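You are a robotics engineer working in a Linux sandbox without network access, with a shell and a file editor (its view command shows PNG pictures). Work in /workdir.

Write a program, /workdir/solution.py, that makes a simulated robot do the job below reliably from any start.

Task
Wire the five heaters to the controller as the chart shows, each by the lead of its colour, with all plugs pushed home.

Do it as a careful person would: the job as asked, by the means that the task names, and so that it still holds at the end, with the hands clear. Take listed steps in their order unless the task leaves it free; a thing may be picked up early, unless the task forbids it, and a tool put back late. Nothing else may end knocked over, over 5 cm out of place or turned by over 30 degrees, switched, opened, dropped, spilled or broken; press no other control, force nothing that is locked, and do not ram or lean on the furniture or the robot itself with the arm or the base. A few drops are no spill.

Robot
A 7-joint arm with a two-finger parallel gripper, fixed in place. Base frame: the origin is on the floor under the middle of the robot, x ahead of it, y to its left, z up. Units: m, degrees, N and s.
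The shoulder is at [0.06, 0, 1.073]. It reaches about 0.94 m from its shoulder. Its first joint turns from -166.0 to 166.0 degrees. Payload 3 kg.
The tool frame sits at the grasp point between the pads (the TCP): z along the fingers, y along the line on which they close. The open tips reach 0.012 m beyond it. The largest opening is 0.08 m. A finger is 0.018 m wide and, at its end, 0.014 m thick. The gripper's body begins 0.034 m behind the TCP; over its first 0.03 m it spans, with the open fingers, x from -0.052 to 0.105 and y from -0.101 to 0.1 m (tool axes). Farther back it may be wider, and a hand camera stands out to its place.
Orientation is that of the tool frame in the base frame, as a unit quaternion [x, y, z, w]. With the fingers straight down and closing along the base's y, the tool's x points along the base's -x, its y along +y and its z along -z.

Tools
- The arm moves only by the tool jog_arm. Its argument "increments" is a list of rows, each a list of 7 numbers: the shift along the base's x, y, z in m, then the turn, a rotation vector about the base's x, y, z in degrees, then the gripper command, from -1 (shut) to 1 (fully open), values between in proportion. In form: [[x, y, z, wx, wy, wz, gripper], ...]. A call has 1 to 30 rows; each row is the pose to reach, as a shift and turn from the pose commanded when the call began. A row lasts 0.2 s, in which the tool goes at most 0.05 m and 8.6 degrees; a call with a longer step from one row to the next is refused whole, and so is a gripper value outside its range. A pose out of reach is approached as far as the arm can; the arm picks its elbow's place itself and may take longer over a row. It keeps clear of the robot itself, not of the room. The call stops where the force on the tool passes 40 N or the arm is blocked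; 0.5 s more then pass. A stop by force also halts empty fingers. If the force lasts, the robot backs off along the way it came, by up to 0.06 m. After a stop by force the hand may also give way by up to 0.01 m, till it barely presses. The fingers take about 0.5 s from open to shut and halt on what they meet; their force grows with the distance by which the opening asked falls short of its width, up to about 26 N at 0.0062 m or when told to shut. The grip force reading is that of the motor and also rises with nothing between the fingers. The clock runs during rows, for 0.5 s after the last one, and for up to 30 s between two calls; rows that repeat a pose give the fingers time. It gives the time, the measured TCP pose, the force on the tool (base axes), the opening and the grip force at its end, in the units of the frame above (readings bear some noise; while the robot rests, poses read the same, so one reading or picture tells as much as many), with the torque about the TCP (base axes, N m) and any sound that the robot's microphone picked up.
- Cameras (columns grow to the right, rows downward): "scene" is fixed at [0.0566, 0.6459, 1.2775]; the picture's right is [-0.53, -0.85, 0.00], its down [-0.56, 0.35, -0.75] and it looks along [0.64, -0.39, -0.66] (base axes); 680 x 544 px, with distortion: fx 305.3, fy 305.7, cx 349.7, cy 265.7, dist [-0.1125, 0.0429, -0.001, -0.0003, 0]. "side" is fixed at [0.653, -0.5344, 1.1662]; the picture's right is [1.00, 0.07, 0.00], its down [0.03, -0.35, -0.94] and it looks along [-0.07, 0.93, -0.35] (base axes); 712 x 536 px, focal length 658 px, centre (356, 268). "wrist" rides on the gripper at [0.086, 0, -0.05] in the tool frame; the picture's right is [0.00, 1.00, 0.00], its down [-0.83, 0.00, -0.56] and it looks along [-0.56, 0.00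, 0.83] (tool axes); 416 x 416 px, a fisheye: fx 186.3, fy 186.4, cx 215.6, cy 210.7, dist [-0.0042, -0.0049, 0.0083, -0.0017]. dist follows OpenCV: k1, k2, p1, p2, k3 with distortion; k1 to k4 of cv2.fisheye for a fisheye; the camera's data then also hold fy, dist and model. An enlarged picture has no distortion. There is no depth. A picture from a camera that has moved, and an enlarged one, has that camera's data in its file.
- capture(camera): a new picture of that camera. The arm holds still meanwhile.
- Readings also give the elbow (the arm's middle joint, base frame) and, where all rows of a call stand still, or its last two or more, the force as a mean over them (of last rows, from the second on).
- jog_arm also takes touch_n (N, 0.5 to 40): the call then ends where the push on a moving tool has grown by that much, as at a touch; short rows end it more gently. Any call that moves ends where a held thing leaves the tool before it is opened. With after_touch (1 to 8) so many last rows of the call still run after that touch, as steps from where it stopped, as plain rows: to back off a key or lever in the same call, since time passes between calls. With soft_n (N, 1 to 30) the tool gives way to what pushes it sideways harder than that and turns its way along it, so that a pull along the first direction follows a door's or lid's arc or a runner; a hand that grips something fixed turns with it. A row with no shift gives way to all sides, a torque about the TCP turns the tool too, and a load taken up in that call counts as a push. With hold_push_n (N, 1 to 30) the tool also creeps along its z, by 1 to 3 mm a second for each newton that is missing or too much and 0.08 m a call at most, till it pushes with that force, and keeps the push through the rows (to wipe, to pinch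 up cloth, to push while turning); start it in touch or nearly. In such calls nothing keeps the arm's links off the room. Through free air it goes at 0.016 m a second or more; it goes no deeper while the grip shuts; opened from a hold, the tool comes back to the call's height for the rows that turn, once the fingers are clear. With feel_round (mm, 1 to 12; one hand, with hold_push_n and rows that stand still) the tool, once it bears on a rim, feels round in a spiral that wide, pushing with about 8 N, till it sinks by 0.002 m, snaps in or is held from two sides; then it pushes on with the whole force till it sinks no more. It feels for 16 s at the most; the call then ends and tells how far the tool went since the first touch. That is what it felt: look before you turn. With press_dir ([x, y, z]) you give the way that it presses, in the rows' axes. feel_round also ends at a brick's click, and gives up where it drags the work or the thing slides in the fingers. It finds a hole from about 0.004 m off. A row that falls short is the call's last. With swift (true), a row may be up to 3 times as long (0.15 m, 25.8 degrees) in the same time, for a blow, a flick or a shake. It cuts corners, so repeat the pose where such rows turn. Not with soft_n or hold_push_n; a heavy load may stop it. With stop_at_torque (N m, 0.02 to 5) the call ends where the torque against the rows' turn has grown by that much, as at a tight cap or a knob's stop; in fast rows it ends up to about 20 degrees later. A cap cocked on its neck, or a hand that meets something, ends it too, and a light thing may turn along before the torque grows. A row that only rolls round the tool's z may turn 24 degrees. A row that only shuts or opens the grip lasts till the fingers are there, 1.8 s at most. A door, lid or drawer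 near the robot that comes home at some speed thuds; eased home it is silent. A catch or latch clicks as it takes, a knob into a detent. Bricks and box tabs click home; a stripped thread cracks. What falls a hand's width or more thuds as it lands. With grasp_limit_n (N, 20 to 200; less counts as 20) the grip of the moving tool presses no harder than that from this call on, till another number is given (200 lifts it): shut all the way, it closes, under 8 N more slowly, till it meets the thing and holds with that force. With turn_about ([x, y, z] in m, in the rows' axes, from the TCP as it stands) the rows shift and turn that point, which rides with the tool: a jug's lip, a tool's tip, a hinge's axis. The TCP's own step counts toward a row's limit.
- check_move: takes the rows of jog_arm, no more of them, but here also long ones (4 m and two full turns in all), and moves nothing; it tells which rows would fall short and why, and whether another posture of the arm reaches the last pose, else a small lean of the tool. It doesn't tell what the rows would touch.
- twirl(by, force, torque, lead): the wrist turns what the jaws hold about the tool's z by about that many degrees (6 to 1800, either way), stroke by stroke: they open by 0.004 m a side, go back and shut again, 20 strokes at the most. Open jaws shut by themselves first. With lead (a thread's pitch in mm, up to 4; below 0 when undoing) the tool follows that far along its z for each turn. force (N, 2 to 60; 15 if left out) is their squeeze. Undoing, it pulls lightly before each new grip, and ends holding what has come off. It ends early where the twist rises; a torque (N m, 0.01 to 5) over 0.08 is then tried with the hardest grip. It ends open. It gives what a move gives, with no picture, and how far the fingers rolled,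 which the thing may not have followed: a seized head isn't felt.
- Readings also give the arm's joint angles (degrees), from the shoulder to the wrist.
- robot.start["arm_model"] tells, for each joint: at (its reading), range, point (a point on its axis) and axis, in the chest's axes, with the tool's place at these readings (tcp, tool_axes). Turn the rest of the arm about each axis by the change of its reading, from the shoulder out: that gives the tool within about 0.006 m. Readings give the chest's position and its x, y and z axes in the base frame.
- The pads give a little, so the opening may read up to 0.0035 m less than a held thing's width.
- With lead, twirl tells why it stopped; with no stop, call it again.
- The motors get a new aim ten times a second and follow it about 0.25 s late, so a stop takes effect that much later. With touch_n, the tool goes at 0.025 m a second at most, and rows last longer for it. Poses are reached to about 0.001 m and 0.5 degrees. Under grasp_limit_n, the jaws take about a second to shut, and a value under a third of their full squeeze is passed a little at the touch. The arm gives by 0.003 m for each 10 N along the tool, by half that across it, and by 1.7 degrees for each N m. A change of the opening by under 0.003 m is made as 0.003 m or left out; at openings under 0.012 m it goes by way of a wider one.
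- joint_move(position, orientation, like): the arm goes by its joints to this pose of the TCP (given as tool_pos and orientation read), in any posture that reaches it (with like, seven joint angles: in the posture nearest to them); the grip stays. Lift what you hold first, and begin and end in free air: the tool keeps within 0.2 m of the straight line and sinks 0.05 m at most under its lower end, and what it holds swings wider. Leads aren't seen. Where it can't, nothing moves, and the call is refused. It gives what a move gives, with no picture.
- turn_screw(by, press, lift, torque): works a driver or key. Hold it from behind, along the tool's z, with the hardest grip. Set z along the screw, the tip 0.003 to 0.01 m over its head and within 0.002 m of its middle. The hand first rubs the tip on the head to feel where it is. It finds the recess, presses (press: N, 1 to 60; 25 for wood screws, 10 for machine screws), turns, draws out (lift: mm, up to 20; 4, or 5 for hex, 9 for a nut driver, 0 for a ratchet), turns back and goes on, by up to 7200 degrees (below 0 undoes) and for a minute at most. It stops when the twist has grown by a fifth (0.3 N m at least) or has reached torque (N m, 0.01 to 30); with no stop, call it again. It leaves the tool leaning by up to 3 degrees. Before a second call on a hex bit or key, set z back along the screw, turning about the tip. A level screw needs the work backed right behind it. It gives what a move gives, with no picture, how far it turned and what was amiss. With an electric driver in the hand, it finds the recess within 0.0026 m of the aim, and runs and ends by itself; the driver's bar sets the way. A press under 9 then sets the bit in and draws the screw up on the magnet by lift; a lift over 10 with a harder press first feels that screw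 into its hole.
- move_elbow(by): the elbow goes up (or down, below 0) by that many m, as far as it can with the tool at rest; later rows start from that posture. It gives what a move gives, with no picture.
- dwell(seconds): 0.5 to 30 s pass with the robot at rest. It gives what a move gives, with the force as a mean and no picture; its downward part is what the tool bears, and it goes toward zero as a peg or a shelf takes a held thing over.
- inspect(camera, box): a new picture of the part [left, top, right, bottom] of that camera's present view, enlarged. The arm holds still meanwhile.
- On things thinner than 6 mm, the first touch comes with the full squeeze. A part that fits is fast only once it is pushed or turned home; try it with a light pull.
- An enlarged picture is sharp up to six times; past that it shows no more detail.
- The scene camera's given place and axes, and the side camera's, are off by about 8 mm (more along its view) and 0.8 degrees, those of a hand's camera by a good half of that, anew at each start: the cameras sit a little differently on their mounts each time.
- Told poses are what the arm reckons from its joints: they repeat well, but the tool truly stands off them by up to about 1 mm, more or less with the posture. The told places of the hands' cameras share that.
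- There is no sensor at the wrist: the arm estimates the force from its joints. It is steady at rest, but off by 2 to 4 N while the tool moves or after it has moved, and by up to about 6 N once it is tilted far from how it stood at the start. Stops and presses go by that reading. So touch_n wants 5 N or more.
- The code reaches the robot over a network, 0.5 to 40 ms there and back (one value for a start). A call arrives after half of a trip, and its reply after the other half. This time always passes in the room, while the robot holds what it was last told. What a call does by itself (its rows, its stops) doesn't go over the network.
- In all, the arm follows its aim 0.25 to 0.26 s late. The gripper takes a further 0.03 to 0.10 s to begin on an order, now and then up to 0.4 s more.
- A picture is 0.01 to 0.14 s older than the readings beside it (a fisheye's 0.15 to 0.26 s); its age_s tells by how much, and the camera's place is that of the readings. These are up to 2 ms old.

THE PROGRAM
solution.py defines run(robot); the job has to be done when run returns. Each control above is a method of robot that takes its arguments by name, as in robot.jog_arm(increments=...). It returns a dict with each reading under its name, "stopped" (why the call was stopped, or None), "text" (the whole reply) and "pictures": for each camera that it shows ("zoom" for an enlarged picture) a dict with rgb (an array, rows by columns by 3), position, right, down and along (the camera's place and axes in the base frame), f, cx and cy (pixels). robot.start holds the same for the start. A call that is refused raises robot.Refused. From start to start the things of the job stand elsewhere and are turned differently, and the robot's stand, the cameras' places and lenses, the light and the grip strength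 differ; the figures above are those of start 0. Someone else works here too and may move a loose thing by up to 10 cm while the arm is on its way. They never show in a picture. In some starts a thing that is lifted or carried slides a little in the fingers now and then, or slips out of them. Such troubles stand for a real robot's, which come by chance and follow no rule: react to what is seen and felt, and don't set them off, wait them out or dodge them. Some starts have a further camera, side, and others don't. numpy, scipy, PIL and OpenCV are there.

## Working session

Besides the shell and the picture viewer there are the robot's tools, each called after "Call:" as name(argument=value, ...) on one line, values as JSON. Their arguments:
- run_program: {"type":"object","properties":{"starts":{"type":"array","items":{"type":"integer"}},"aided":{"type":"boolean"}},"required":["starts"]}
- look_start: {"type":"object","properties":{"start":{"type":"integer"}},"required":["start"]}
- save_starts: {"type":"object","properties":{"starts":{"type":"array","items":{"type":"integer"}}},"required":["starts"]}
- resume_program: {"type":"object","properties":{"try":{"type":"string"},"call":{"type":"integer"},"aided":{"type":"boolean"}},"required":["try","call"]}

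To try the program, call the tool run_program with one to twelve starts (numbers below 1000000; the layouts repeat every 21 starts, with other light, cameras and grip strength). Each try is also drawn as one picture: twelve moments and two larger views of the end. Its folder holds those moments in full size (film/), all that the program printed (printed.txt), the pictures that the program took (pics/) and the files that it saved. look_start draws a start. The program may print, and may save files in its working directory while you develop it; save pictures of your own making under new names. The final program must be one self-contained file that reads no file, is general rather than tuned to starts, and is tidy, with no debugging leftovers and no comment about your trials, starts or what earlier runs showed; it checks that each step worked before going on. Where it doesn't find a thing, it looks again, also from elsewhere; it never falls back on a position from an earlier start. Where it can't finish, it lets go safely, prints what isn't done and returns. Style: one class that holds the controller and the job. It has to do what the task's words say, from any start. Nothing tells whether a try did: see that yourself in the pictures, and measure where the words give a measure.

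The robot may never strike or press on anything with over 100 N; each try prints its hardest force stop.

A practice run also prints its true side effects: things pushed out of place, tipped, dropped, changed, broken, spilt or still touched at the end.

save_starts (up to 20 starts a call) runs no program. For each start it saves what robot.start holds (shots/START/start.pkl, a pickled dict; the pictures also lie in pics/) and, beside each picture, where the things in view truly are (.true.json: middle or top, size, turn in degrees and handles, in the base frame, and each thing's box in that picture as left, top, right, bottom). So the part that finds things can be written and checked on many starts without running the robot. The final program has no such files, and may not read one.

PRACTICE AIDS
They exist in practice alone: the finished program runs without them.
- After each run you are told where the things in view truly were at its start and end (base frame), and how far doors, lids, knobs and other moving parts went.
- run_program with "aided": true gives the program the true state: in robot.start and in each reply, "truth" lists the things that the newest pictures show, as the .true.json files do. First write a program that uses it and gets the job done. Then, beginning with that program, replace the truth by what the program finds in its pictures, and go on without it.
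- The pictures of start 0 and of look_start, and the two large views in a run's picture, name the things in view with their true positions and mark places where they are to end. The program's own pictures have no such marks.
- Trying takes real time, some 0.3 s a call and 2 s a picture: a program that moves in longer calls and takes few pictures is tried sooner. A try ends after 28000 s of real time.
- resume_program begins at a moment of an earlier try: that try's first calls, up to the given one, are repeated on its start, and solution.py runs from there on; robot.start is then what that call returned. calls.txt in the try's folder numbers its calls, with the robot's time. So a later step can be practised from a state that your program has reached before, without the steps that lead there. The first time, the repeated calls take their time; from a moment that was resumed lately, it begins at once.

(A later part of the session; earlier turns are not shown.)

Call:
run_program(starts=[125,126,127,128,129,130,131,132,133,134,135,136], aided=false)

```text
start 125: the program ran to its end; ended at 1017 s after 491 calls; force stops 1, the hardest at 40 N; side effects: none; picture: runs/051_start125/film.png
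truly, at the start (base frame, m): red lead middle [0.438, 0.254, 0.733]; red plug middle [0.229, 0.461, 0.737], turned -135.0 degrees; red plug middle [0.648, 0.049, 0.737], turned 46.0 degrees; yellow lead middle [0.509, 0.313, 0.733]; yellow plug middle [0.299, 0.518, 0.737], turned -135.0 degrees; yellow plug middle [0.746, 0.149, 0.737], turned 71.0 degrees; blue lead middle [0.381, 0.246, 0.733]; blue plug middle [0.176, 0.456, 0.737], turned 46.0 degrees; blue plug middle [0.587, 0.035, 0.737], turned 47.0 degrees; green lead middle [0.548, 0.374, 0.733]; green plug middle [0.326, 0.567, 0.737], turned 49.0 degrees; green plug middle [0.768, 0.179, 0.737], turned -132.0 degrees; black lead middle [0.575, 0.204, 0.733]; black plug middle [0.343, 0.384, 0.737], turned -128.0 degrees; black plug middle [0.81, 0.027, 0.737], turned 54.0 degrees
truly, at the end (base frame, m): red lead middle [0.455, 0.318, 0.743]; red plug middle [0.407, 0.542, 0.766], turned 135.0 degrees; red plug middle [0.671, 0.278, 0.76], turned 136.0 degrees; yellow lead middle [0.503, 0.282, 0.741]; yellow plug middle [0.443, 0.506, 0.766], turned -45.0 degrees; yellow plug middle [0.712, 0.237, 0.76], turned -45.0 degrees; blue lead middle [0.443, 0.291, 0.743]; blue plug middle [0.478, 0.471, 0.766], turned 133.0 degrees; blue plug middle [0.63, 0.319, 0.76], turned 135.0 degrees; green lead middle [0.562, 0.22, 0.745]; green plug middle [0.513, 0.436, 0.766], turned -44.0 degrees; green plug middle [0.794, 0.155, 0.76], turned -45.0 degrees; black lead middle [0.559, 0.196, 0.742]; black plug middle [0.549, 0.4, 0.766], turned 134.0 degrees; black plug middle [0.753, 0.196, 0.76], turned -46.0 degrees
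Trying again: the arm was stopped in row 1: the force on the tool passed its limit at 40 N (the readings are from after the stop); the commanded pose is now the measured one.
All five heaters are wired as the chart shows, with every plug home.

start 126: the program ran to its end; ended at 882 s after 437 calls; force stops 0; side effects: none; picture: runs/051_start126/film.png
truly, at the start (base frame, m): red lead middle [0.465, 0.365, 0.733]; red plug middle [0.253, 0.568, 0.737], turned -134.0 degrees; red plug middle [0.68, 0.164, 0.737], turned 47.0 degrees; yellow lead middle [0.551, 0.434, 0.733]; yellow plug middle [0.318, 0.611, 0.737], turned -128.0 degrees; yellow plug middle [0.795, 0.272, 0.737], turned 52.0 degrees; blue lead middle [0.554, 0.222, 0.733]; blue plug middle [0.34, 0.424, 0.737], turned 48.0 degrees; blue plug middle [0.768, 0.021, 0.737], turned 49.0 degrees; green lead middle [0.656, 0.336, 0.733]; green plug middle [0.455, 0.547, 0.737], turned 51.0 degrees; green plug middle [0.862, 0.131, 0.737], turned -136.0 degrees; black lead middle [0.585, 0.289, 0.733]; black plug middle [0.371, 0.491, 0.737], turned -134.0 degrees; black plug middle [0.801, 0.09, 0.737], turned 47.0 degrees
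truly, at the end (base frame, m): red lead middle [0.521, 0.391, 0.743]; red plug middle [0.478, 0.612, 0.766], turned 131.0 degrees; red plug middle [0.742, 0.349, 0.76], turned -54.0 degrees; yellow lead middle [0.564, 0.392, 0.74]; yellow plug middle [0.513, 0.577, 0.766], turned 126.0 degrees; yellow plug middle [0.783, 0.307, 0.76], turned 138.0 degrees; blue lead middle [0.519, 0.356, 0.743]; blue plug middle [0.549, 0.542, 0.766], turned -44.0 degrees; blue plug middle [0.701, 0.389, 0.76], turned -46.0 degrees; green lead middle [0.659, 0.28, 0.743]; green plug middle [0.584, 0.506, 0.766], turned -42.0 degrees; green plug middle [0.865, 0.225, 0.76], turned -44.0 degrees; black lead middle [0.613, 0.285, 0.741]; black plug middle [0.619, 0.471, 0.766], turned 133.0 degrees; black plug middle [0.824, 0.266, 0.76], turned -51.0 degrees
All five heaters are wired as the chart shows, with every plug home.

start 127: the program ran to its end; ended at 970 s after 467 calls; force stops 1, the hardest at 40 N; side effects: none; picture: runs/051_start127/film.png
truly, at the start (base frame, m): red lead middle [0.4, 0.295, 0.733]; red plug middle [0.188, 0.499, 0.737], turned -134.0 degrees; red plug middle [0.615, 0.094, 0.737], turned 45.0 degrees; yellow lead middle [0.529, 0.284, 0.733]; yellow plug middle [0.323, 0.494, 0.737], turned -137.0 degrees; yellow plug middle [0.735, 0.075, 0.737], turned 99.0 degrees; blue lead middle [0.45, 0.191, 0.733]; blue plug middle [0.256, 0.412, 0.737], turned 43.0 degrees; blue plug middle [0.644, -0.03, 0.737], turned 44.0 degrees; green lead middle [0.599, 0.302, 0.733]; green plug middle [0.382, 0.5, 0.737], turned 48.0 degrees; green plug middle [0.813, 0.101, 0.737], turned -133.0 degrees; black lead middle [0.475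, 0.23, 0.733]; black plug middle [0.279, 0.447, 0.737], turned -138.0 degrees; black plug middle [0.675, 0.016, 0.737], turned 48.0 degrees; scrap tray middle [0.035, 0.611, 0.745], turned -45.0 degrees
truly, at the end (base frame, m): red lead middle [0.451, 0.319, 0.742]; red plug middle [0.407, 0.542, 0.766], turned -47.0 degrees; red plug middle [0.671, 0.278, 0.76], turned 136.0 degrees; yellow lead middle [0.487, 0.3, 0.739]; yellow plug middle [0.442, 0.506, 0.766], turned -47.0 degrees; yellow plug middle [0.712, 0.237, 0.76], turned 168.0 degrees; blue lead middle [0.449, 0.285, 0.743]; blue plug middle [0.478, 0.471, 0.766], turned -43.0 degrees; blue plug middle [0.63, 0.319, 0.76], turned -48.0 degrees; green lead middle [0.61, 0.234, 0.742]; green plug middle [0.513, 0.436, 0.766], turned 134.0 degrees; green plug middle [0.794, 0.155, 0.76], turned -45.0 degrees; black lead middle [0.537, 0.223, 0.742]; black plug middle [0.549, 0.4, 0.766], turned 133.0 degrees; black plug middle [0.753, 0.196, 0.76], turned -46.0 degrees
Trying again: the arm was stopped in row 1: the force on the tool passed its limit at 40 N (the readings are from after the stop); the commanded pose is now the measured one.
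All five heaters are wired as the chart shows, with every plug home.

start 128: the program ran to its end; ended at 981 s after 476 calls; force stops 0; side effects: none; picture: runs/051_start128/film.png
truly, at the start (base frame, m): red lead middle [0.387, 0.34, 0.733]; red plug middle [0.161, 0.528, 0.737], turned -130.0 degrees; red plug middle [0.615, 0.155, 0.737], turned 51.0 degrees; yellow lead middle [0.49, 0.456, 0.733]; yellow plug middle [0.279, 0.66, 0.737], turned -138.0 degrees; yellow plug middle [0.709, 0.263, 0.737], turned 39.0 degrees; blue lead middle [0.524, 0.21, 0.733]; blue plug middle [0.347, 0.441, 0.737], turned 25.0 degrees; blue plug middle [0.734, 0.006, 0.737], turned -133.0 degrees; green lead middle [0.564, 0.376, 0.733]; green plug middle [0.342, 0.567, 0.737], turned 47.0 degrees; green plug middle [0.782, 0.179, 0.737], turned -132.0 degrees; black lead middle [0.528, 0.351, 0.733]; black plug middle [0.309, 0.547, 0.737], turned -132.0 degrees; black plug middle [0.75, 0.158, 0.737], turned 50.0 degrees
truly, at the end (base frame, m): red lead middle [0.45, 0.395, 0.742]; red plug middle [0.407, 0.612, 0.766], turned -43.0 degrees; red plug middle [0.671, 0.349, 0.76], turned 135.0 degrees; yellow lead middle [0.504, 0.366, 0.741]; yellow plug middle [0.443, 0.577, 0.766], turned -46.0 degrees; yellow plug middle [0.712, 0.308, 0.76], turned 140.0 degrees; blue lead middle [0.514, 0.346, 0.742]; blue plug middle [0.478, 0.542, 0.766], turned -44.0 degrees; blue plug middle [0.63, 0.389, 0.76], turned 137.0 degrees; green lead middle [0.579, 0.327, 0.751]; green plug middle [0.513, 0.506, 0.766], turned -45.0 degrees; green plug middle [0.794, 0.226, 0.76], turned 136.0 degrees; black lead middle [0.55, 0.325, 0.745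]; black plug middle [0.549, 0.471, 0.766], turned 132.0 degrees; black plug middle [0.753, 0.266, 0.76], turned -44.0 degrees
All five heaters are wired as the chart shows, with every plug home.

start 129: the program ran to its end; ended at 908 s after 444 calls; force stops 0; side effects: none; picture: runs/051_start129/film.png
truly, at the start (base frame, m): red lead middle [0.464, 0.341, 0.733]; red plug middle [0.253, 0.546, 0.737], turned -134.0 degrees; red plug middle [0.677, 0.138, 0.737], turned 47.0 degrees; yellow lead middle [0.583, 0.372, 0.733]; yellow plug middle [0.376, 0.581, 0.737], turned -136.0 degrees; yellow plug middle [0.79, 0.163, 0.737], turned 59.0 degrees; blue lead middle [0.505, 0.257, 0.733]; blue plug middle [0.293, 0.461, 0.737], turned 47.0 degrees; blue plug middle [0.718, 0.054, 0.737], turned 49.0 degrees; green lead middle [0.602, 0.446, 0.733]; green plug middle [0.391, 0.651, 0.737], turned 46.0 degrees; green plug middle [0.811, 0.24, 0.737], turned -135.0 degrees; black lead middle [0.633, 0.283, 0.733]; black plug middle [0.411, 0.476, 0.737], turned -131.0 degrees; black plug middle [0.856, 0.092, 0.737], turned 50.0 degrees
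truly, at the end (base frame, m): red lead middle [0.524, 0.389, 0.743]; red plug middle [0.478, 0.612, 0.766], turned 130.0 degrees; red plug middle [0.742, 0.349, 0.76], turned 136.0 degrees; yellow lead middle [0.573, 0.353, 0.74]; yellow plug middle [0.513, 0.577, 0.766], turned 137.0 degrees; yellow plug middle [0.783, 0.307, 0.76], turned 135.0 degrees; blue lead middle [0.518, 0.357, 0.743]; blue plug middle [0.549, 0.542, 0.766], turned 133.0 degrees; blue plug middle [0.701, 0.39, 0.76], turned 137.0 degrees; green lead middle [0.634, 0.289, 0.745]; green plug middle [0.584, 0.506, 0.766], turned -44.0 degrees; green plug middle [0.865, 0.226, 0.76], turned -45.0 degrees; black lead middle [0.637, 0.264, 0.742]; black plug middle [0.619, 0.471, 0.766], turned 134.0 degrees; black plug middle [0.824, 0.266, 0.76], turned -44.0 degrees
All five heaters are wired as the chart shows, with every plug home.

start 130: the program ran to its end; ended at 955 s after 459 calls; force stops 0; side effects: none; picture: runs/051_start130/film.png
truly, at the start (base frame, m): red lead middle [0.4, 0.311, 0.733]; red plug middle [0.195, 0.521, 0.737], turned -136.0 degrees; red plug middle [0.608, 0.103, 0.737], turned 45.0 degrees; yellow lead middle [0.516, 0.335, 0.733]; yellow plug middle [0.347, 0.569, 0.737], turned 38.0 degrees; yellow plug middle [0.684, 0.101, 0.737], turned -129.0 degrees; blue lead middle [0.487, 0.145, 0.733]; blue plug middle [0.273, 0.346, 0.737], turned 48.0 degrees; blue plug middle [0.701, -0.057, 0.737], turned 49.0 degrees; green lead middle [0.491, 0.377, 0.733]; green plug middle [0.261, 0.559, 0.737], turned -129.0 degrees; green plug middle [0.715, 0.19, 0.737], turned 45.0 degrees; black lead middle [0.563, 0.235, 0.733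]; black plug middle [0.34, 0.426, 0.737], turned -129.0 degrees; black plug middle [0.801, 0.066, 0.737], turned 52.0 degrees
truly, at the end (base frame, m): red lead middle [0.448, 0.324, 0.742]; red plug middle [0.407, 0.542, 0.766], turned -42.0 degrees; red plug middle [0.671, 0.278, 0.76], turned -48.0 degrees; yellow lead middle [0.493, 0.292, 0.745]; yellow plug middle [0.443, 0.506, 0.766], turned -44.0 degrees; yellow plug middle [0.712, 0.237, 0.76], turned 135.0 degrees; blue lead middle [0.522, 0.279, 0.744]; blue plug middle [0.478, 0.471, 0.766], turned -46.0 degrees; blue plug middle [0.63, 0.319, 0.76], turned -44.0 degrees; green lead middle [0.565, 0.232, 0.744]; green plug middle [0.513, 0.436, 0.766], turned 137.0 degrees; green plug middle [0.794, 0.155, 0.76], turned -43.0 degrees; black lead middle [0.545, 0.246, 0.747]; black plug middle [0.549, 0.4, 0.766], turned 135.0 degrees; black plug middle [0.753, 0.196, 0.76], turned -45.0 degrees
All five heaters are wired as the chart shows, with every plug home.

start 131: the program ran to its end; ended at 941 s after 453 calls; force stops 0; side effects: none; picture: runs/051_start131/film.png
truly, at the start (base frame, m): red lead middle [0.433, 0.299, 0.733]; red plug middle [0.234, 0.515, 0.737], turned -138.0 degrees; red plug middle [0.635, 0.085, 0.737], turned 43.0 degrees; yellow lead middle [0.516, 0.291, 0.733]; yellow plug middle [0.306, 0.497, 0.737], turned -136.0 degrees; yellow plug middle [0.726, 0.085, 0.737], turned 100.0 degrees; blue lead middle [0.494, 0.179, 0.733]; blue plug middle [0.263, 0.359, 0.737], turned 51.0 degrees; blue plug middle [0.714, -0.011, 0.737], turned -134.0 degrees; green lead middle [0.606, 0.321, 0.733]; green plug middle [0.396, 0.526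, 0.737], turned 46.0 degrees; green plug middle [0.814, 0.113, 0.737], turned -135.0 degrees; black lead middle [0.405, 0.258, 0.733]; black plug middle [0.208, 0.475, 0.737], turned -137.0 degrees; black plug middle [0.612, 0.053, 0.737], turned 56.0 degrees
truly, at the end (base frame, m): red lead middle [0.451, 0.321, 0.743]; red plug middle [0.407, 0.542, 0.766], turned 135.0 degrees; red plug middle [0.671, 0.278, 0.76], turned 135.0 degrees; yellow lead middle [0.501, 0.298, 0.74]; yellow plug middle [0.443, 0.506, 0.766], turned 132.0 degrees; yellow plug middle [0.712, 0.237, 0.76], turned -43.0 degrees; blue lead middle [0.494, 0.268, 0.745]; blue plug middle [0.478, 0.471, 0.766], turned -45.0 degrees; blue plug middle [0.63, 0.319, 0.76], turned -46.0 degrees; green lead middle [0.596, 0.221, 0.741]; green plug middle [0.513, 0.436, 0.766], turned -41.0 degrees; green plug middle [0.794, 0.155, 0.76], turned -43.0 degrees; black lead middle [0.543, 0.204, 0.743]; black plug middle [0.549, 0.4, 0.766], turned 134.0 degrees; black plug middle [0.753, 0.196, 0.76], turned -46.0 degrees
Trying again: the fingers did not take hold.
All five heaters are wired as the chart shows, with every plug home.

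start 132: the program ran to its end; ended at 959 s after 475 calls; force stops 0; side effects: none; picture: runs/051_start132/film.png
truly, at the start (base frame, m): red lead middle [0.522, 0.175, 0.733]; red plug middle [0.313, 0.382, 0.737], turned -131.0 degrees; red plug middle [0.733, -0.029, 0.737], turned 46.0 degrees; yellow lead middle [0.467, 0.247, 0.733]; yellow plug middle [0.225, 0.413, 0.737], turned -129.0 degrees; yellow plug middle [0.71, 0.081, 0.737], turned -128.0 degrees; blue lead middle [0.571, 0.077, 0.733]; blue plug middle [0.358, 0.28, 0.737], turned 48.0 degrees; blue plug middle [0.784, -0.126, 0.737], turned 49.0 degrees; green lead middle [0.584, 0.293, 0.733]; green plug middle [0.365, 0.489, 0.737], turned 48.0 degrees; green plug middle [0.801, 0.095, 0.737], turned -133.0 degrees; black lead middle [0.629, 0.177, 0.733]; black plug middle [0.397, 0.356, 0.737], turned -128.0 degrees; black plug middle [0.864, 0.0, 0.737], turned 53.0 degrees
truly, at the end (base frame, m): red lead middle [0.543, 0.24, 0.747]; red plug middle [0.478, 0.471, 0.766], turned -45.0 degrees; red plug middle [0.742, 0.207, 0.76], turned -46.0 degrees; yellow lead middle [0.553, 0.235, 0.741]; yellow plug middle [0.513, 0.436, 0.766], turned 133.0 degrees; yellow plug middle [0.783, 0.166, 0.76], turned -48.0 degrees; blue lead middle [0.559, 0.198, 0.744]; blue plug middle [0.549, 0.4, 0.766], turned -45.0 degrees; blue plug middle [0.701, 0.248, 0.76], turned 137.0 degrees; green lead middle [0.639, 0.145, 0.747]; green plug middle [0.584, 0.365, 0.766], turned -44.0 degrees; green plug middle [0.865, 0.084, 0.76], turned -45.0 degrees; black lead middle [0.627, 0.148, 0.746]; black plug middle [0.619, 0.329, 0.766], turned 135.0 degrees; black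 plug middle [0.824, 0.125, 0.76], turned -45.0 degrees
All five heaters are wired as the chart shows, with every plug home.

start 133: the program ran to its end; ended at 1054 s after 515 calls; force stops 0; side effects: none; picture: runs/051_start133/film.png
truly, at the start (base frame, m): red lead middle [0.458, 0.347, 0.733]; red plug middle [0.256, 0.56, 0.737], turned -137.0 degrees; red plug middle [0.682, 0.162, 0.737], turned 61.0 degrees; yellow lead middle [0.557, 0.427, 0.733]; yellow plug middle [0.353, 0.638, 0.737], turned -137.0 degrees; yellow plug middle [0.774, 0.229, 0.737], turned 58.0 degrees; blue lead middle [0.456, 0.291, 0.733]; blue plug middle [0.253, 0.5, 0.737], turned -129.0 degrees; blue plug middle [0.659, 0.079, 0.737], turned 44.0 degrees; green lead middle [0.619, 0.323, 0.733]; green plug middle [0.398, 0.517, 0.737], turned 49.0 degrees; green plug middle [0.838, 0.126, 0.737], turned -132.0 degrees; black lead middle [0.536, 0.237, 0.733]; black plug middle [0.31, 0.423, 0.738], turned -113.0 degrees; black plug middle [0.756, 0.044, 0.737], turned 50.0 degrees
truly, at the end (base frame, m): red lead middle [0.483, 0.363, 0.741]; red plug middle [0.443, 0.577, 0.766], turned 132.0 degrees; red plug middle [0.706, 0.313, 0.76], turned 135.0 degrees; yellow lead middle [0.531, 0.321, 0.743]; yellow plug middle [0.478, 0.542, 0.766], turned -45.0 degrees; yellow plug middle [0.747, 0.272, 0.76], turned -45.0 degrees; blue lead middle [0.486, 0.32, 0.744]; blue plug middle [0.513, 0.506, 0.766], turned 133.0 degrees; blue plug middle [0.665, 0.354, 0.76], turned 136.0 degrees; green lead middle [0.605, 0.246, 0.744]; green plug middle [0.549, 0.471, 0.766], turned 132.0 degrees; green plug middle [0.83, 0.19, 0.76], turned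 -43.0 degrees; black lead middle [0.577, 0.244, 0.742]; black plug middle [0.584, 0.436, 0.766], turned 134.0 degrees; black plug middle [0.788, 0.231, 0.76], turned 125.0 degrees
Trying again: something is under the fingers.
All five heaters are wired as the chart shows, with every plug home.

start 134: the program ran to its end; ended at 1152 s after 557 calls; force stops 1, the hardest at 40 N; side effects: none; picture: runs/051_start134/film.png
truly, at the start (base frame, m): red lead middle [0.68, 0.206, 0.733]; red plug middle [0.494, 0.435, 0.737], turned -141.0 degrees; red plug middle [0.871, -0.017, 0.737], turned 40.0 degrees; yellow lead middle [0.519, 0.339, 0.733]; yellow plug middle [0.344, 0.574, 0.737], turned -144.0 degrees; yellow plug middle [0.695, 0.103, 0.737], turned 64.0 degrees; blue lead middle [0.432, 0.257, 0.733]; blue plug middle [0.239, 0.478, 0.737], turned 42.0 degrees; blue plug middle [0.625, 0.036, 0.737], turned -139.0 degrees; green lead middle [0.569, 0.318, 0.733]; green plug middle [0.341, 0.503, 0.737], turned 50.0 degrees; green plug middle [0.789, 0.124, 0.737], turned -134.0 degrees; black lead middle [0.472, 0.215, 0.733]; black plug middle [0.249, 0.402, 0.737], turned -134.0 degrees; black plug middle [0.702, 0.034, 0.737], turned 51.0 degrees
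truly, at the end (base frame, m): red lead middle [0.503, 0.3, 0.753]; red plug middle [0.442, 0.506, 0.766], turned -46.0 degrees; red plug middle [0.706, 0.242, 0.76], turned -45.0 degrees; yellow lead middle [0.52, 0.281, 0.742]; yellow plug middle [0.478, 0.471, 0.766], turned -46.0 degrees; yellow plug middle [0.747, 0.202, 0.76], turned -46.0 degrees; blue lead middle [0.486, 0.247, 0.744]; blue plug middle [0.513, 0.436, 0.766], turned -45.0 degrees; blue plug middle [0.665, 0.284, 0.76], turned -46.0 degrees; green lead middle [0.607, 0.201, 0.743]; green plug middle [0.548, 0.4, 0.766], turned -41.0 degrees; green plug middle [0.829, 0.12, 0.76], turned -47.0 degrees; black lead middle [0.57, 0.196, 0.74]; black plug middle [0.584, 0.365, 0.766], turned 134.0 degrees; black plug middle [0.788, 0.16, 0.76], turned 136.0 degrees
Trying again: the black plug does not sit right in the fingers.
Trying again: the arm was stopped in row 3: the force on the tool passed its limit at 40 N (the readings are from after the stop); the commanded pose is now the measured one.
All five heaters are wired as the chart shows, with every plug home.

start 135: the program ran to its end; ended at 923 s after 452 calls; force stops 0; side effects: none; picture: runs/051_start135/film.png
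truly, at the start (base frame, m): red lead middle [0.483, 0.422, 0.735]; red plug middle [0.244, 0.592, 0.737], turned -124.0 degrees; red plug middle [0.731, 0.267, 0.737], turned 58.0 degrees; yellow lead middle [0.526, 0.384, 0.733]; yellow plug middle [0.32, 0.591, 0.737], turned -126.0 degrees; yellow plug middle [0.721, 0.166, 0.737], turned 44.0 degrees; blue lead middle [0.437, 0.267, 0.733]; blue plug middle [0.223, 0.466, 0.737], turned 49.0 degrees; blue plug middle [0.601, 0.032, 0.737], turned -160.0 degrees; green lead middle [0.649, 0.305, 0.733]; green plug middle [0.448, 0.519, 0.737], turned 43.0 degrees; green plug middle [0.846, 0.088, 0.737], turned -138.0 degrees; black lead middle [0.532, 0.233, 0.733]; black plug middle [0.34, 0.455, 0.737], turned -140.0 degrees; black plug middle [0.726, 0.011, 0.737], turned 41.0 degrees
truly, at the end (base frame, m): red lead middle [0.481, 0.364, 0.742]; red plug middle [0.443, 0.577, 0.766], turned -43.0 degrees; red plug middle [0.706, 0.313, 0.76], turned -50.0 degrees; yellow lead middle [0.521, 0.332, 0.741]; yellow plug middle [0.478, 0.542, 0.766], turned 126.0 degrees; yellow plug middle [0.747, 0.272, 0.76], turned -49.0 degrees; blue lead middle [0.485, 0.319, 0.743]; blue plug middle [0.513, 0.506, 0.766], turned -44.0 degrees; blue plug middle [0.665, 0.354, 0.76], turned -46.0 degrees; green lead middle [0.657, 0.277, 0.742]; green plug middle [0.549, 0.471, 0.766], turned -45.0 degrees; green plug middle [0.829, 0.19, 0.76], turned -45.0 degrees; black lead middle [0.576, 0.249, 0.745]; black plug middle [0.584, 0.436, 0.766], turned 134.0 degrees; black plug middle [0.788, 0.231, 0.76], turned -44.0 degrees
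All five heaters are wired as the chart shows, with every plug home.

start 136: the program ran to its end; ended at 874 s after 430 calls; force stops 0; side effects: none; picture: runs/051_start136/film.png
truly, at the start (base frame, m): red lead middle [0.516, 0.318, 0.733]; red plug middle [0.306, 0.524, 0.737], turned -135.0 degrees; red plug middle [0.728, 0.115, 0.737], turned 46.0 degrees; yellow lead middle [0.499, 0.419, 0.733]; yellow plug middle [0.277, 0.611, 0.737], turned -132.0 degrees; yellow plug middle [0.723, 0.228, 0.737], turned 64.0 degrees; blue lead middle [0.494, 0.275, 0.733]; blue plug middle [0.293, 0.489, 0.737], turned 44.0 degrees; blue plug middle [0.695, 0.06, 0.737], turned 46.0 degrees; green lead middle [0.659, 0.368, 0.733]; green plug middle [0.455, 0.58, 0.737], turned 44.0 degrees; green plug middle [0.86, 0.153, 0.737], turned -137.0 degrees; black lead middle [0.629, 0.283, 0.733]; black plug middle [0.411, 0.48, 0.737], turned -132.0 degrees; black plug middle [0.849, 0.088, 0.737], turned 49.0 degrees
truly, at the end (base frame, m): red lead middle [0.528, 0.387, 0.743]; red plug middle [0.478, 0.612, 0.766], turned 122.0 degrees; red plug middle [0.742, 0.348, 0.76], turned 136.0 degrees; yellow lead middle [0.556, 0.369, 0.74]; yellow plug middle [0.513, 0.577, 0.766], turned -45.0 degrees; yellow plug middle [0.783, 0.308, 0.76], turned -74.0 degrees; blue lead middle [0.513, 0.362, 0.743]; blue plug middle [0.549, 0.542, 0.766], turned -28.0 degrees; blue plug middle [0.701, 0.39, 0.76], turned 138.0 degrees; green lead middle [0.638, 0.282, 0.745]; green plug middle [0.584, 0.506, 0.766], turned -45.0 degrees; green plug middle [0.865, 0.225, 0.76], turned -45.0 degrees; black lead middle [0.624, 0.273, 0.742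]; black plug middle [0.619, 0.471, 0.766], turned 134.0 degrees; black plug middle [0.824, 0.267, 0.76], turned -41.0 degrees
All five heaters are wired as the chart shows, with every plug home.
```

```bash
cd /workdir; for s in 125 127 134; do echo == $s; ls runs/051_start$s | head; grep -n -i "passed its limit" runs/051_start$s/calls.txt | cut -c1-300; done; head -5 runs/051_start125/calls.txt | cut -c1-400
```

```text
== 125
calls.txt
film
film.png
pics
printed.txt
solution.py
== 127
calls.txt
film
film.png
pics
printed.txt
solution.py
== 134
calls.txt
film
film.png
pics
printed.txt
solution.py
1 3.9 s jog_arm
2 3.9 s inspect
3 4.8 s inspect
4 7.3 s jog_arm
5 7.3 s inspect
```

```bash
cd /workdir; for s in 125 127 134; do echo == $s; grep -n -v "s jog_arm$\|s inspect$\|s check_move$\|s dwell$" runs/051_start$s/calls.txt | head -30; done; cat dev/build.sh; cat dev/debug.py; cat dev/brief.sh
```

```text
== 125
69:69 117.4 s joint_move
87:87 158.4 s joint_move
94:94 167.2 s joint_move
117:117 218.2 s joint_move
145:145 275.6 s joint_move
148:148 286.0 s joint_move
176:176 346.7 s joint_move
179:179 355.5 s joint_move
207:207 416.7 s joint_move
228:228 467.3 s joint_move
231:231 474.8 s joint_move
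259:259 537.4 s joint_move
262:262 546.2 s joint_move
290:290 607.3 s joint_move
320:320 670.7 s joint_move
341:341 711.6 s joint_move
344:344 719.3 s joint_move
372:372 775.4 s joint_move
375:375 782.8 s joint_move
403:403 838.6 s joint_move
424:424 879.5 s joint_move
454:454 945.8 s joint_move
457:457 953.2 s joint_move
== 127
69:69 118.9 s joint_move
99:99 193.8 s joint_move
120:120 240.6 s joint_move
123:123 249.0 s joint_move
181:181 372.1 s joint_move
210:210 432.7 s joint_move
231:231 476.7 s joint_move
265:265 548.2 s joint_move
294:294 611.4 s joint_move
297:297 619.5 s joint_move
311:311 651.0 s joint_move
318:318 659.3 s joint_move
347:347 719.9 s joint_move
350:350 727.8 s joint_move
378:378 784.8 s joint_move
399:399 830.8 s joint_move
402:402 837.7 s joint_move
430:430 896.3 s joint_move
433:433 903.5 s joint_move
== 134
53:53 79.1 s joint_move
73:73 125.1 s joint_move
77:77 134.2 s joint_move
105:105 195.3 s joint_move
126:126 241.7 s joint_move
129:129 249.6 s joint_move
149:149 290.7 s joint_move
182:182 364.6 s joint_move
185:185 372.5 s joint_move
213:213 427.8 s joint_move
216:216 435.5 s joint_move
244:244 490.4 s joint_move
247:247 498.4 s joint_move
275:275 554.4 s joint_move
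297:297 609.4 s joint_move
300:300 616.2 s joint_move
325:325 681.8 s joint_move
347:347 729.5 s joint_move
376:376 785.2 s joint_move
379:379 791.8 s joint_move
393:393 824.2 s joint_move
400:400 832.2 s joint_move
403:403 839.0 s joint_move
431:431 896.2 s joint_move
434:434 904.1 s joint_move
454:454 942.5 s joint_move
457:457 950.2 s joint_move
485:485 1012.5 s joint_move
488:488 1019.6 s joint_move
516:516 1077.3 s joint_move
#!/bin/bash
# build.sh [run call]: development build, optionally carrying the state of an earlier try at a call
cd /workdir
cat dev/p1_head.py dev/p1b_chart.py dev/p1c_plugs.py dev/p2_arm.py dev/fitshow.py dev/debug.py > solution.py
if [ -n "$1" ]; then python -c "
import pickle
print('STATE=',repr(pickle.load(open('runs/$1/log.pkl','rb'))['states'][$2]))" >> solution.py; fi
python -m pyflakes solution.py 2>/dev/null | head; python -c "compile(open('solution.py').read(),'s','exec')"

import pickle, time, traceback
np.set_printoptions(precision=4, suppress=True, linewidth=200)
_print=print
_LOG=open('log.txt','w')
def print(*a): _print(*a,file=_LOG,flush=True)
class Spy:
    def __init__(s, robot):
        s.r=robot; s.start=robot.start; s.Refused=robot.Refused; s.n=0; s.log=[]; s.last=robot.start; s.tag=''; s.truth=None; s.verbose=True
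    def __getattr__(s, name):
        def call(**kw):
            r=getattr(s.r,name)(**kw); s.n+=1
            if r.get('truth'): s.truth=r['truth']
            if 'tool_pos' in r: s.last=r
            for c,p in r.get('pictures',{}).items():
                p=dict(p); p['rgb']=cv2.imencode('.png',p['rgb'])[1]
                s.log.append(dict(n=s.n,tag=s.tag,pic=p,truth=r.get('truth'),box=kw.get('box'),**{k:s.last[k] for k in ('tool_pos','orientation','finger_gap','joint angles','clock')}))
            if name=='jog_arm' and s.verbose:
                o={k:v for k,v in kw.items() if k not in('increments','press_dir')}
                j=s.job; b=(lambda p:j.on_bench(p)) if j.origin is not None else (lambda p:p)
                d=b(np.array(kw['increments'][-1][:3]))-b(np.zeros(3)); F=b(np.array(r['contact_force']))-b(np.zeros(3))
                print(f"   #{s.n} t{r['clock']} d{(d*1000).round(1).tolist()} w{np.round(kw['increments'][-1][3:6]).astype(int).tolist()} {o or ''} p{(b(np.array(r['tool_pos']))*1000).round(1).tolist()} F{F.round().astype(int).tolist()} g{r['finger_gap']} q{np.round(r['joint angles']).astype(int).tolist()}", [l[:150] for l in r['text'].split('\n')[12:] if not l.startswith(('chest','joints allow','truth','elbow'))] or '')
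            return r
        return call
class Dev(Wiring):
    def __init__(s,spy):
        super().__init__(spy); spy.job=s; s.notes=[]; s.tiles=[]; s.maps=[]; s.events=[]; s.states={}
    def pl(s,p): return f"{p.colour}{getattr(p,'end',(0,''))[1]} {(s.on_bench(p.centre)*1000).round().astype(int).tolist()} {angle_between(s.inward,p.axis):.0f}"
    def tile(s,im,txt):
        cv2.putText(im,txt,(2,12),0,0.42,(255,0,255),1); s.tiles.append(im)
    def note(s,kind,*a):
        n=s.robot.n
        if kind in('close','held','home'):
            col,views,c,ax,sup=a[:5]
            extra=f"tool {((c-s.tcp)@s.axes*1000).round(1)} pitch {np.degrees(np.arctan2(-(ax@s.axes)[0],(ax@s.axes)[2])):.1f} yaw {np.degrees((ax@s.axes)[1]):.1f}" if kind=='held' else f"at {(s.on_bench(c)*1000).round(1)} yaw {angle_between(s.inward,ax):.1f} pitch {np.degrees(ax[2]):.1f}"
            print(kind,n,col,extra,'sup',np.round(sup,2),'sleeve',sleeve_shows(views[0],c,ax),*[round(x*1000,1) for x in a[5:]])
            s.tile(draw_fit(views[0],col,c,ax,1.6,200),f"{n} {kind} {sup[0]:.2f}")
            s.notes.append((kind,n,col,c,ax,sup))
        elif kind=='socket':
            view,so,px,lean=a
            print(kind,n,None if px is None else ((s.on_bench(on_plane(view,px,so,s.inward))-s.on_bench(so))*1000).round(1),'lean',round(lean,1))
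            im=cv2.convertScaleAbs(view.rgb[...,::-1].copy(),alpha=1.4)
            if px is not None: cv2.circle(im,tuple(np.round(px).astype(int)),4,(255,0,255),-1)
            s.tile(cv2.rotate(cv2.resize(im,(200,200),interpolation=cv2.INTER_AREA),cv2.ROTATE_180),f"{n} socket")
        elif kind=='shift':
            print(kind,n,s.pl(a[0]),a[1].kind,round(a[1].cost,2),'->',s.pl(a[2])); s.events.append(f"{n}:{a[1].kind[:1].upper()}-{a[0].colour[:3]}{a[0].end[1]}")
        elif kind=='grip': print(kind,n,s.pl(a[0]),'gap',a[1].gap,'cost',round(a[1].cost,2),'up',round((a[1].tcp-a[0].centre)[2]*1000,1))
        elif kind in('touch','felt'): print(kind,n,round(a[0]*1000,1),(s.on_bench(s.tcp)*1000).round(1))
        elif kind=='push': print(kind,n,round(a[0]*1000,1),a[1])
        else:
            print(kind,n,*a)
            if kind in('shed','haul'): s.events.append(f'{n}:{kind.upper()}')
    def look_over_bench(s):
        s.states[s.robot.n]=pickle.dumps({k:(vars(v) if k=='edges' and v else [vars(x) for x in v] if k=='attempts' else v) for k,v in vars(s).items() if k in('mount','origin','right','inward','rows','ground','edges','sockets','seated','attempts','tried','reach')})
        print('=== look from call',s.robot.n,'seated',len(s.seated)); v=s.robot.verbose
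        super().look_over_bench()
        sc=s.scene; print('plugs',' | '.join(s.pl(p) for p in sc.plugs))
        st=np.array(sorted(sc.views)); near=np.abs(s.on_bench(sc.points[0])[:,:1]-st).argmin(1)
        im=np.concatenate([rectify(sc.views[x],sc.points[:,near==k])[0] for k,x in enumerate(st)],1)
        im=cv2.convertScaleAbs(im[...,::-1],alpha=190/s.ground.max())
        xy=lambda P:tuple(((s.on_bench(P)-s.on_bench(sc.points[0,0]))[:2]*1000).astype(int))
        for p in sc.plugs: cv2.line(im,xy(p.centre+.02*p.axis),xy(p.centre+.06*p.axis),(255,0,255),1)
        im=im[::-1].copy(); cv2.putText(im,str(s.robot.n),(4,24),0,0.9,(255,0,255),2); s.maps.append(im)
    def choose(s):
        k,a=super().choose(); print('choose',k.action,*k.end,k.kind,'cost',round(a.args[1].cost,2),'next',s.next_ends()); return k,a
    def press_again(s,p): s.events.append(f'{s.robot.n}:press-{p.colour}{p.end[1]}'); super().press_again(p)
    def free_hand(s,*a):
        if sys.exc_info()[1]: s.events.append(f"{s.robot.n}:{sys.exc_info()[1]}"[:45].replace('the ',''))
        super().free_hand(*a)
    def wire(s):
        try: super().wire()
        except Exception: _print(traceback.format_exc()[-400:]); raise
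import sys
def sheet(ims,cols,name,k=1):
    if not ims: return
    H,W=ims[0].shape[:2]; o=np.zeros((-(-len(ims)//cols)*H,cols*W,3),np.uint8)
    for i,m in enumerate(ims): o[i//cols*H:i//cols*H+H,i%cols*W:i%cols*W+W]=m
    cv2.imwrite(name,cv2.resize(o,None,fx=k,fy=k,interpolation=cv2.INTER_AREA),[cv2.IMWRITE_JPEG_QUALITY,88])
def run(robot):
    spy=Spy(robot); t=time.time()
    if 'STATE' in globals():
        r=robot.dwell(seconds=0.5); r['pictures']=robot.capture(camera='wrist')['pictures']; spy.start=spy.last=r
    job=Dev(spy)
    try:
        if 'STATE' in globals():
            vars(job).update(pickle.loads(STATE)); job.edges=job.edges and Record(**job.edges); job.attempts=[Record(**x) for x in job.attempts if isinstance(x,dict)]; job.grip=r['finger_gap']/.04-1; job.survey=lambda:None
        job.run()
    except Exception: _print(traceback.format_exc()[-300:])
    _print('real',round(time.time()-t),'cpu',round(time.process_time()),'seated',len(job.seated),' '.join(job.events)[:600])
    sheet(job.tiles,8,'tiles.jpg'); sheet(job.maps,2,'maps.jpg',0.75)
    pickle.dump(dict(log=spy.log,states=job.states,notes=job.notes,state={k:v for k,v in vars(job).items() if k in('mount','origin','right','inward','rows','ground','sockets')}),open('log.pkl','wb'))
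#!/bin/bash
grep -v '^   #' /workdir/runs/$1/log.txt | grep -E '===|choose|Trying|shift|close' | sed -E -e 's/ next .*//' -e "s/[(),']//g" -e 's/choose |shift_plug |cost | sleeve True|Trying again: |the //g' -e 's/close [0-9]+ [a-z]+ at//' -e 's/shift [0-9]+ [a-z]+[01] .* -> [a-z]+[01]/->/' -e 's/ +/ /g' | cut -c1-90 | awk '/===/{printf "\n%s ", $5; next}{printf "| %s ", $0}' | grep -vE "${2:-^$}" | cut -c1-200
```

```bash
cd /workdir; dev/build.sh; md5sum solution.py
```

```text
429e412f8d44f544cbfe255a4f552edb  solution.py
```

Call:
run_program(starts=[125,127,134], aided=false)

```text
start 125: the program ran to its end; ended at 1277 s after 596 calls; force stops 0; side effects: none; picture: runs/052_start125/film.png
truly, at the start (base frame, m): red lead middle [0.438, 0.254, 0.733]; red plug middle [0.229, 0.461, 0.737], turned -135.0 degrees; red plug middle [0.648, 0.049, 0.737], turned 46.0 degrees; yellow lead middle [0.509, 0.313, 0.733]; yellow plug middle [0.299, 0.518, 0.737], turned -135.0 degrees; yellow plug middle [0.746, 0.149, 0.737], turned 71.0 degrees; blue lead middle [0.381, 0.246, 0.733]; blue plug middle [0.176, 0.456, 0.737], turned 46.0 degrees; blue plug middle [0.587, 0.035, 0.737], turned 47.0 degrees; green lead middle [0.548, 0.374, 0.733]; green plug middle [0.326, 0.567, 0.737], turned 49.0 degrees; green plug middle [0.768, 0.179, 0.737], turned -132.0 degrees; black lead middle [0.575, 0.204, 0.733]; black plug middle [0.343, 0.384, 0.737], turned -128.0 degrees; black plug middle [0.81, 0.027, 0.737], turned 54.0 degrees
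truly, at the end (base frame, m): red lead middle [0.454, 0.318, 0.742]; red plug middle [0.407, 0.542, 0.766], turned 129.0 degrees; red plug middle [0.671, 0.278, 0.76], turned 137.0 degrees; yellow lead middle [0.502, 0.283, 0.741]; yellow plug middle [0.443, 0.506, 0.766], turned -44.0 degrees; yellow plug middle [0.712, 0.237, 0.76], turned -46.0 degrees; blue lead middle [0.447, 0.287, 0.744]; blue plug middle [0.478, 0.471, 0.766], turned 129.0 degrees; blue plug middle [0.63, 0.319, 0.76], turned 137.0 degrees; green lead middle [0.564, 0.222, 0.746]; green plug middle [0.513, 0.436, 0.766], turned -44.0 degrees; green plug middle [0.794, 0.155, 0.76], turned -45.0 degrees; black lead middle [0.573, 0.203, 0.742]; black plug middle [0.549, 0.4, 0.766], turned 134.0 degrees; black plug middle [0.753, 0.196, 0.76], turned -45.0 degrees
  found += [plug for plug in map(self.inspect_home, sorted(missing)) if plug is not None]
                               ~~~^^^^^^^^^^^^^^^^^^^^^^^^^^^^^^^^^^^^
  File "solution.py", line 1433, in inspect_home
    self.note("home", end[0], [view], centre, axis, [support], (centre - home.centre) @ self.inward)
                                              ^^^^
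NameError: name 'axis' is not defined

real 1567 cpu 123 seated 10 52:L-yel1 74:L-gre1 82:fingers did not take hold 96:L-gre0 209:L-gre1 217:fingers did not take hold 232:B-red1 253:L-yel0 335:B-red1 357:B-red1 379:B-red1 402:L-gre1 522:L-bla1

start 127: the program ran to its end; ended at 932 s after 444 calls; force stops 0; side effects: none; picture: runs/052_start127/film.png
truly, at the start (base frame, m): red lead middle [0.4, 0.295, 0.733]; red plug middle [0.188, 0.499, 0.737], turned -134.0 degrees; red plug middle [0.615, 0.094, 0.737], turned 45.0 degrees; yellow lead middle [0.529, 0.284, 0.733]; yellow plug middle [0.323, 0.494, 0.737], turned -137.0 degrees; yellow plug middle [0.735, 0.075, 0.737], turned 99.0 degrees; blue lead middle [0.45, 0.191, 0.733]; blue plug middle [0.256, 0.412, 0.737], turned 43.0 degrees; blue plug middle [0.644, -0.03, 0.737], turned 44.0 degrees; green lead middle [0.599, 0.302, 0.733]; green plug middle [0.382, 0.5, 0.737], turned 48.0 degrees; green plug middle [0.813, 0.101, 0.737], turned -133.0 degrees; black lead middle [0.475, 0.23, 0.733]; black plug middle [0.279, 0.447, 0.737], turned -138.0 degrees; black plug middle [0.675, 0.016, 0.737], turned 48.0 degrees; scrap tray middle [0.035, 0.611, 0.745], turned -45.0 degrees
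truly, at the end (base frame, m): red lead middle [0.451, 0.319, 0.743]; red plug middle [0.407, 0.542, 0.766], turned -42.0 degrees; red plug middle [0.671, 0.278, 0.76], turned 136.0 degrees; yellow lead middle [0.487, 0.296, 0.739]; yellow plug middle [0.443, 0.506, 0.766], turned -44.0 degrees; yellow plug middle [0.712, 0.237, 0.76], turned -46.0 degrees; blue lead middle [0.449, 0.285, 0.743]; blue plug middle [0.478, 0.471, 0.766], turned -44.0 degrees; blue plug middle [0.63, 0.319, 0.76], turned -46.0 degrees; green lead middle [0.599, 0.223, 0.742]; green plug middle [0.513, 0.436, 0.766], turned -44.0 degrees; green plug middle [0.794, 0.155, 0.76], turned -45.0 degrees; black lead middle [0.537, 0.22, 0.743]; black plug middle [0.549, 0.4, 0.766], turned 134.0 degrees; black plug middle [0.753, 0.196, 0.76], turned -46.0 degrees
  found += [plug for plug in map(self.inspect_home, sorted(missing)) if plug is not None]
                               ~~~^^^^^^^^^^^^^^^^^^^^^^^^^^^^^^^^^^^^
  File "solution.py", line 1433, in inspect_home
    self.note("home", end[0], [view], centre, axis, [support], (centre - home.centre) @ self.inward)
                                              ^^^^
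NameError: name 'axis' is not defined

real 1198 cpu 88 seated 10 52:L-gre1 103:L-gre0 218:L-yel1 303:L-yel0

start 134: the program ran to its end; ended at 1115 s after 525 calls; force stops 0; side effects: none; picture: runs/052_start134/film.png
truly, at the start (base frame, m): red lead middle [0.68, 0.206, 0.733]; red plug middle [0.494, 0.435, 0.737], turned -141.0 degrees; red plug middle [0.871, -0.017, 0.737], turned 40.0 degrees; yellow lead middle [0.519, 0.339, 0.733]; yellow plug middle [0.344, 0.574, 0.737], turned -144.0 degrees; yellow plug middle [0.695, 0.103, 0.737], turned 64.0 degrees; blue lead middle [0.432, 0.257, 0.733]; blue plug middle [0.239, 0.478, 0.737], turned 42.0 degrees; blue plug middle [0.625, 0.036, 0.737], turned -139.0 degrees; green lead middle [0.569, 0.318, 0.733]; green plug middle [0.341, 0.503, 0.737], turned 50.0 degrees; green plug middle [0.789, 0.124, 0.737], turned -134.0 degrees; black lead middle [0.472, 0.215, 0.733]; black plug middle [0.249, 0.402, 0.737], turned -134.0 degrees; black plug middle [0.702, 0.034, 0.737], turned 51.0 degrees
truly, at the end (base frame, m): red lead middle [0.526, 0.283, 0.755]; red plug middle [0.443, 0.506, 0.766], turned 134.0 degrees; red plug middle [0.706, 0.243, 0.76], turned -45.0 degrees; yellow lead middle [0.525, 0.288, 0.743]; yellow plug middle [0.478, 0.471, 0.766], turned -22.0 degrees; yellow plug middle [0.747, 0.201, 0.76], turned -45.0 degrees; blue lead middle [0.487, 0.254, 0.745]; blue plug middle [0.513, 0.436, 0.766], turned -46.0 degrees; blue plug middle [0.665, 0.283, 0.76], turned -47.0 degrees; green lead middle [0.63, 0.198, 0.744]; green plug middle [0.549, 0.4, 0.766], turned -45.0 degrees; green plug middle [0.83, 0.119, 0.76], turned -44.0 degrees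; black lead middle [0.57, 0.186, 0.742]; black plug middle [0.584, 0.365, 0.766], turned 134.0 degrees; black plug middle [0.788, 0.16, 0.76], turned -44.0 degrees
  found += [plug for plug in map(self.inspect_home, sorted(missing)) if plug is not None]
                               ~~~^^^^^^^^^^^^^^^^^^^^^^^^^^^^^^^^^^^^
  File "solution.py", line 1433, in inspect_home
    self.note("home", end[0], [view], centre, axis, [support], (centre - home.centre) @ self.inward)
                                              ^^^^
NameError: name 'axis' is not defined

real 1555 cpu 109 seated 10 53:L-gre1 106:L-yel0 129:L-gre0 180:L-red0 203:L-bla0 286:L-blu0 337:L-bla1 419:L-yel1
```

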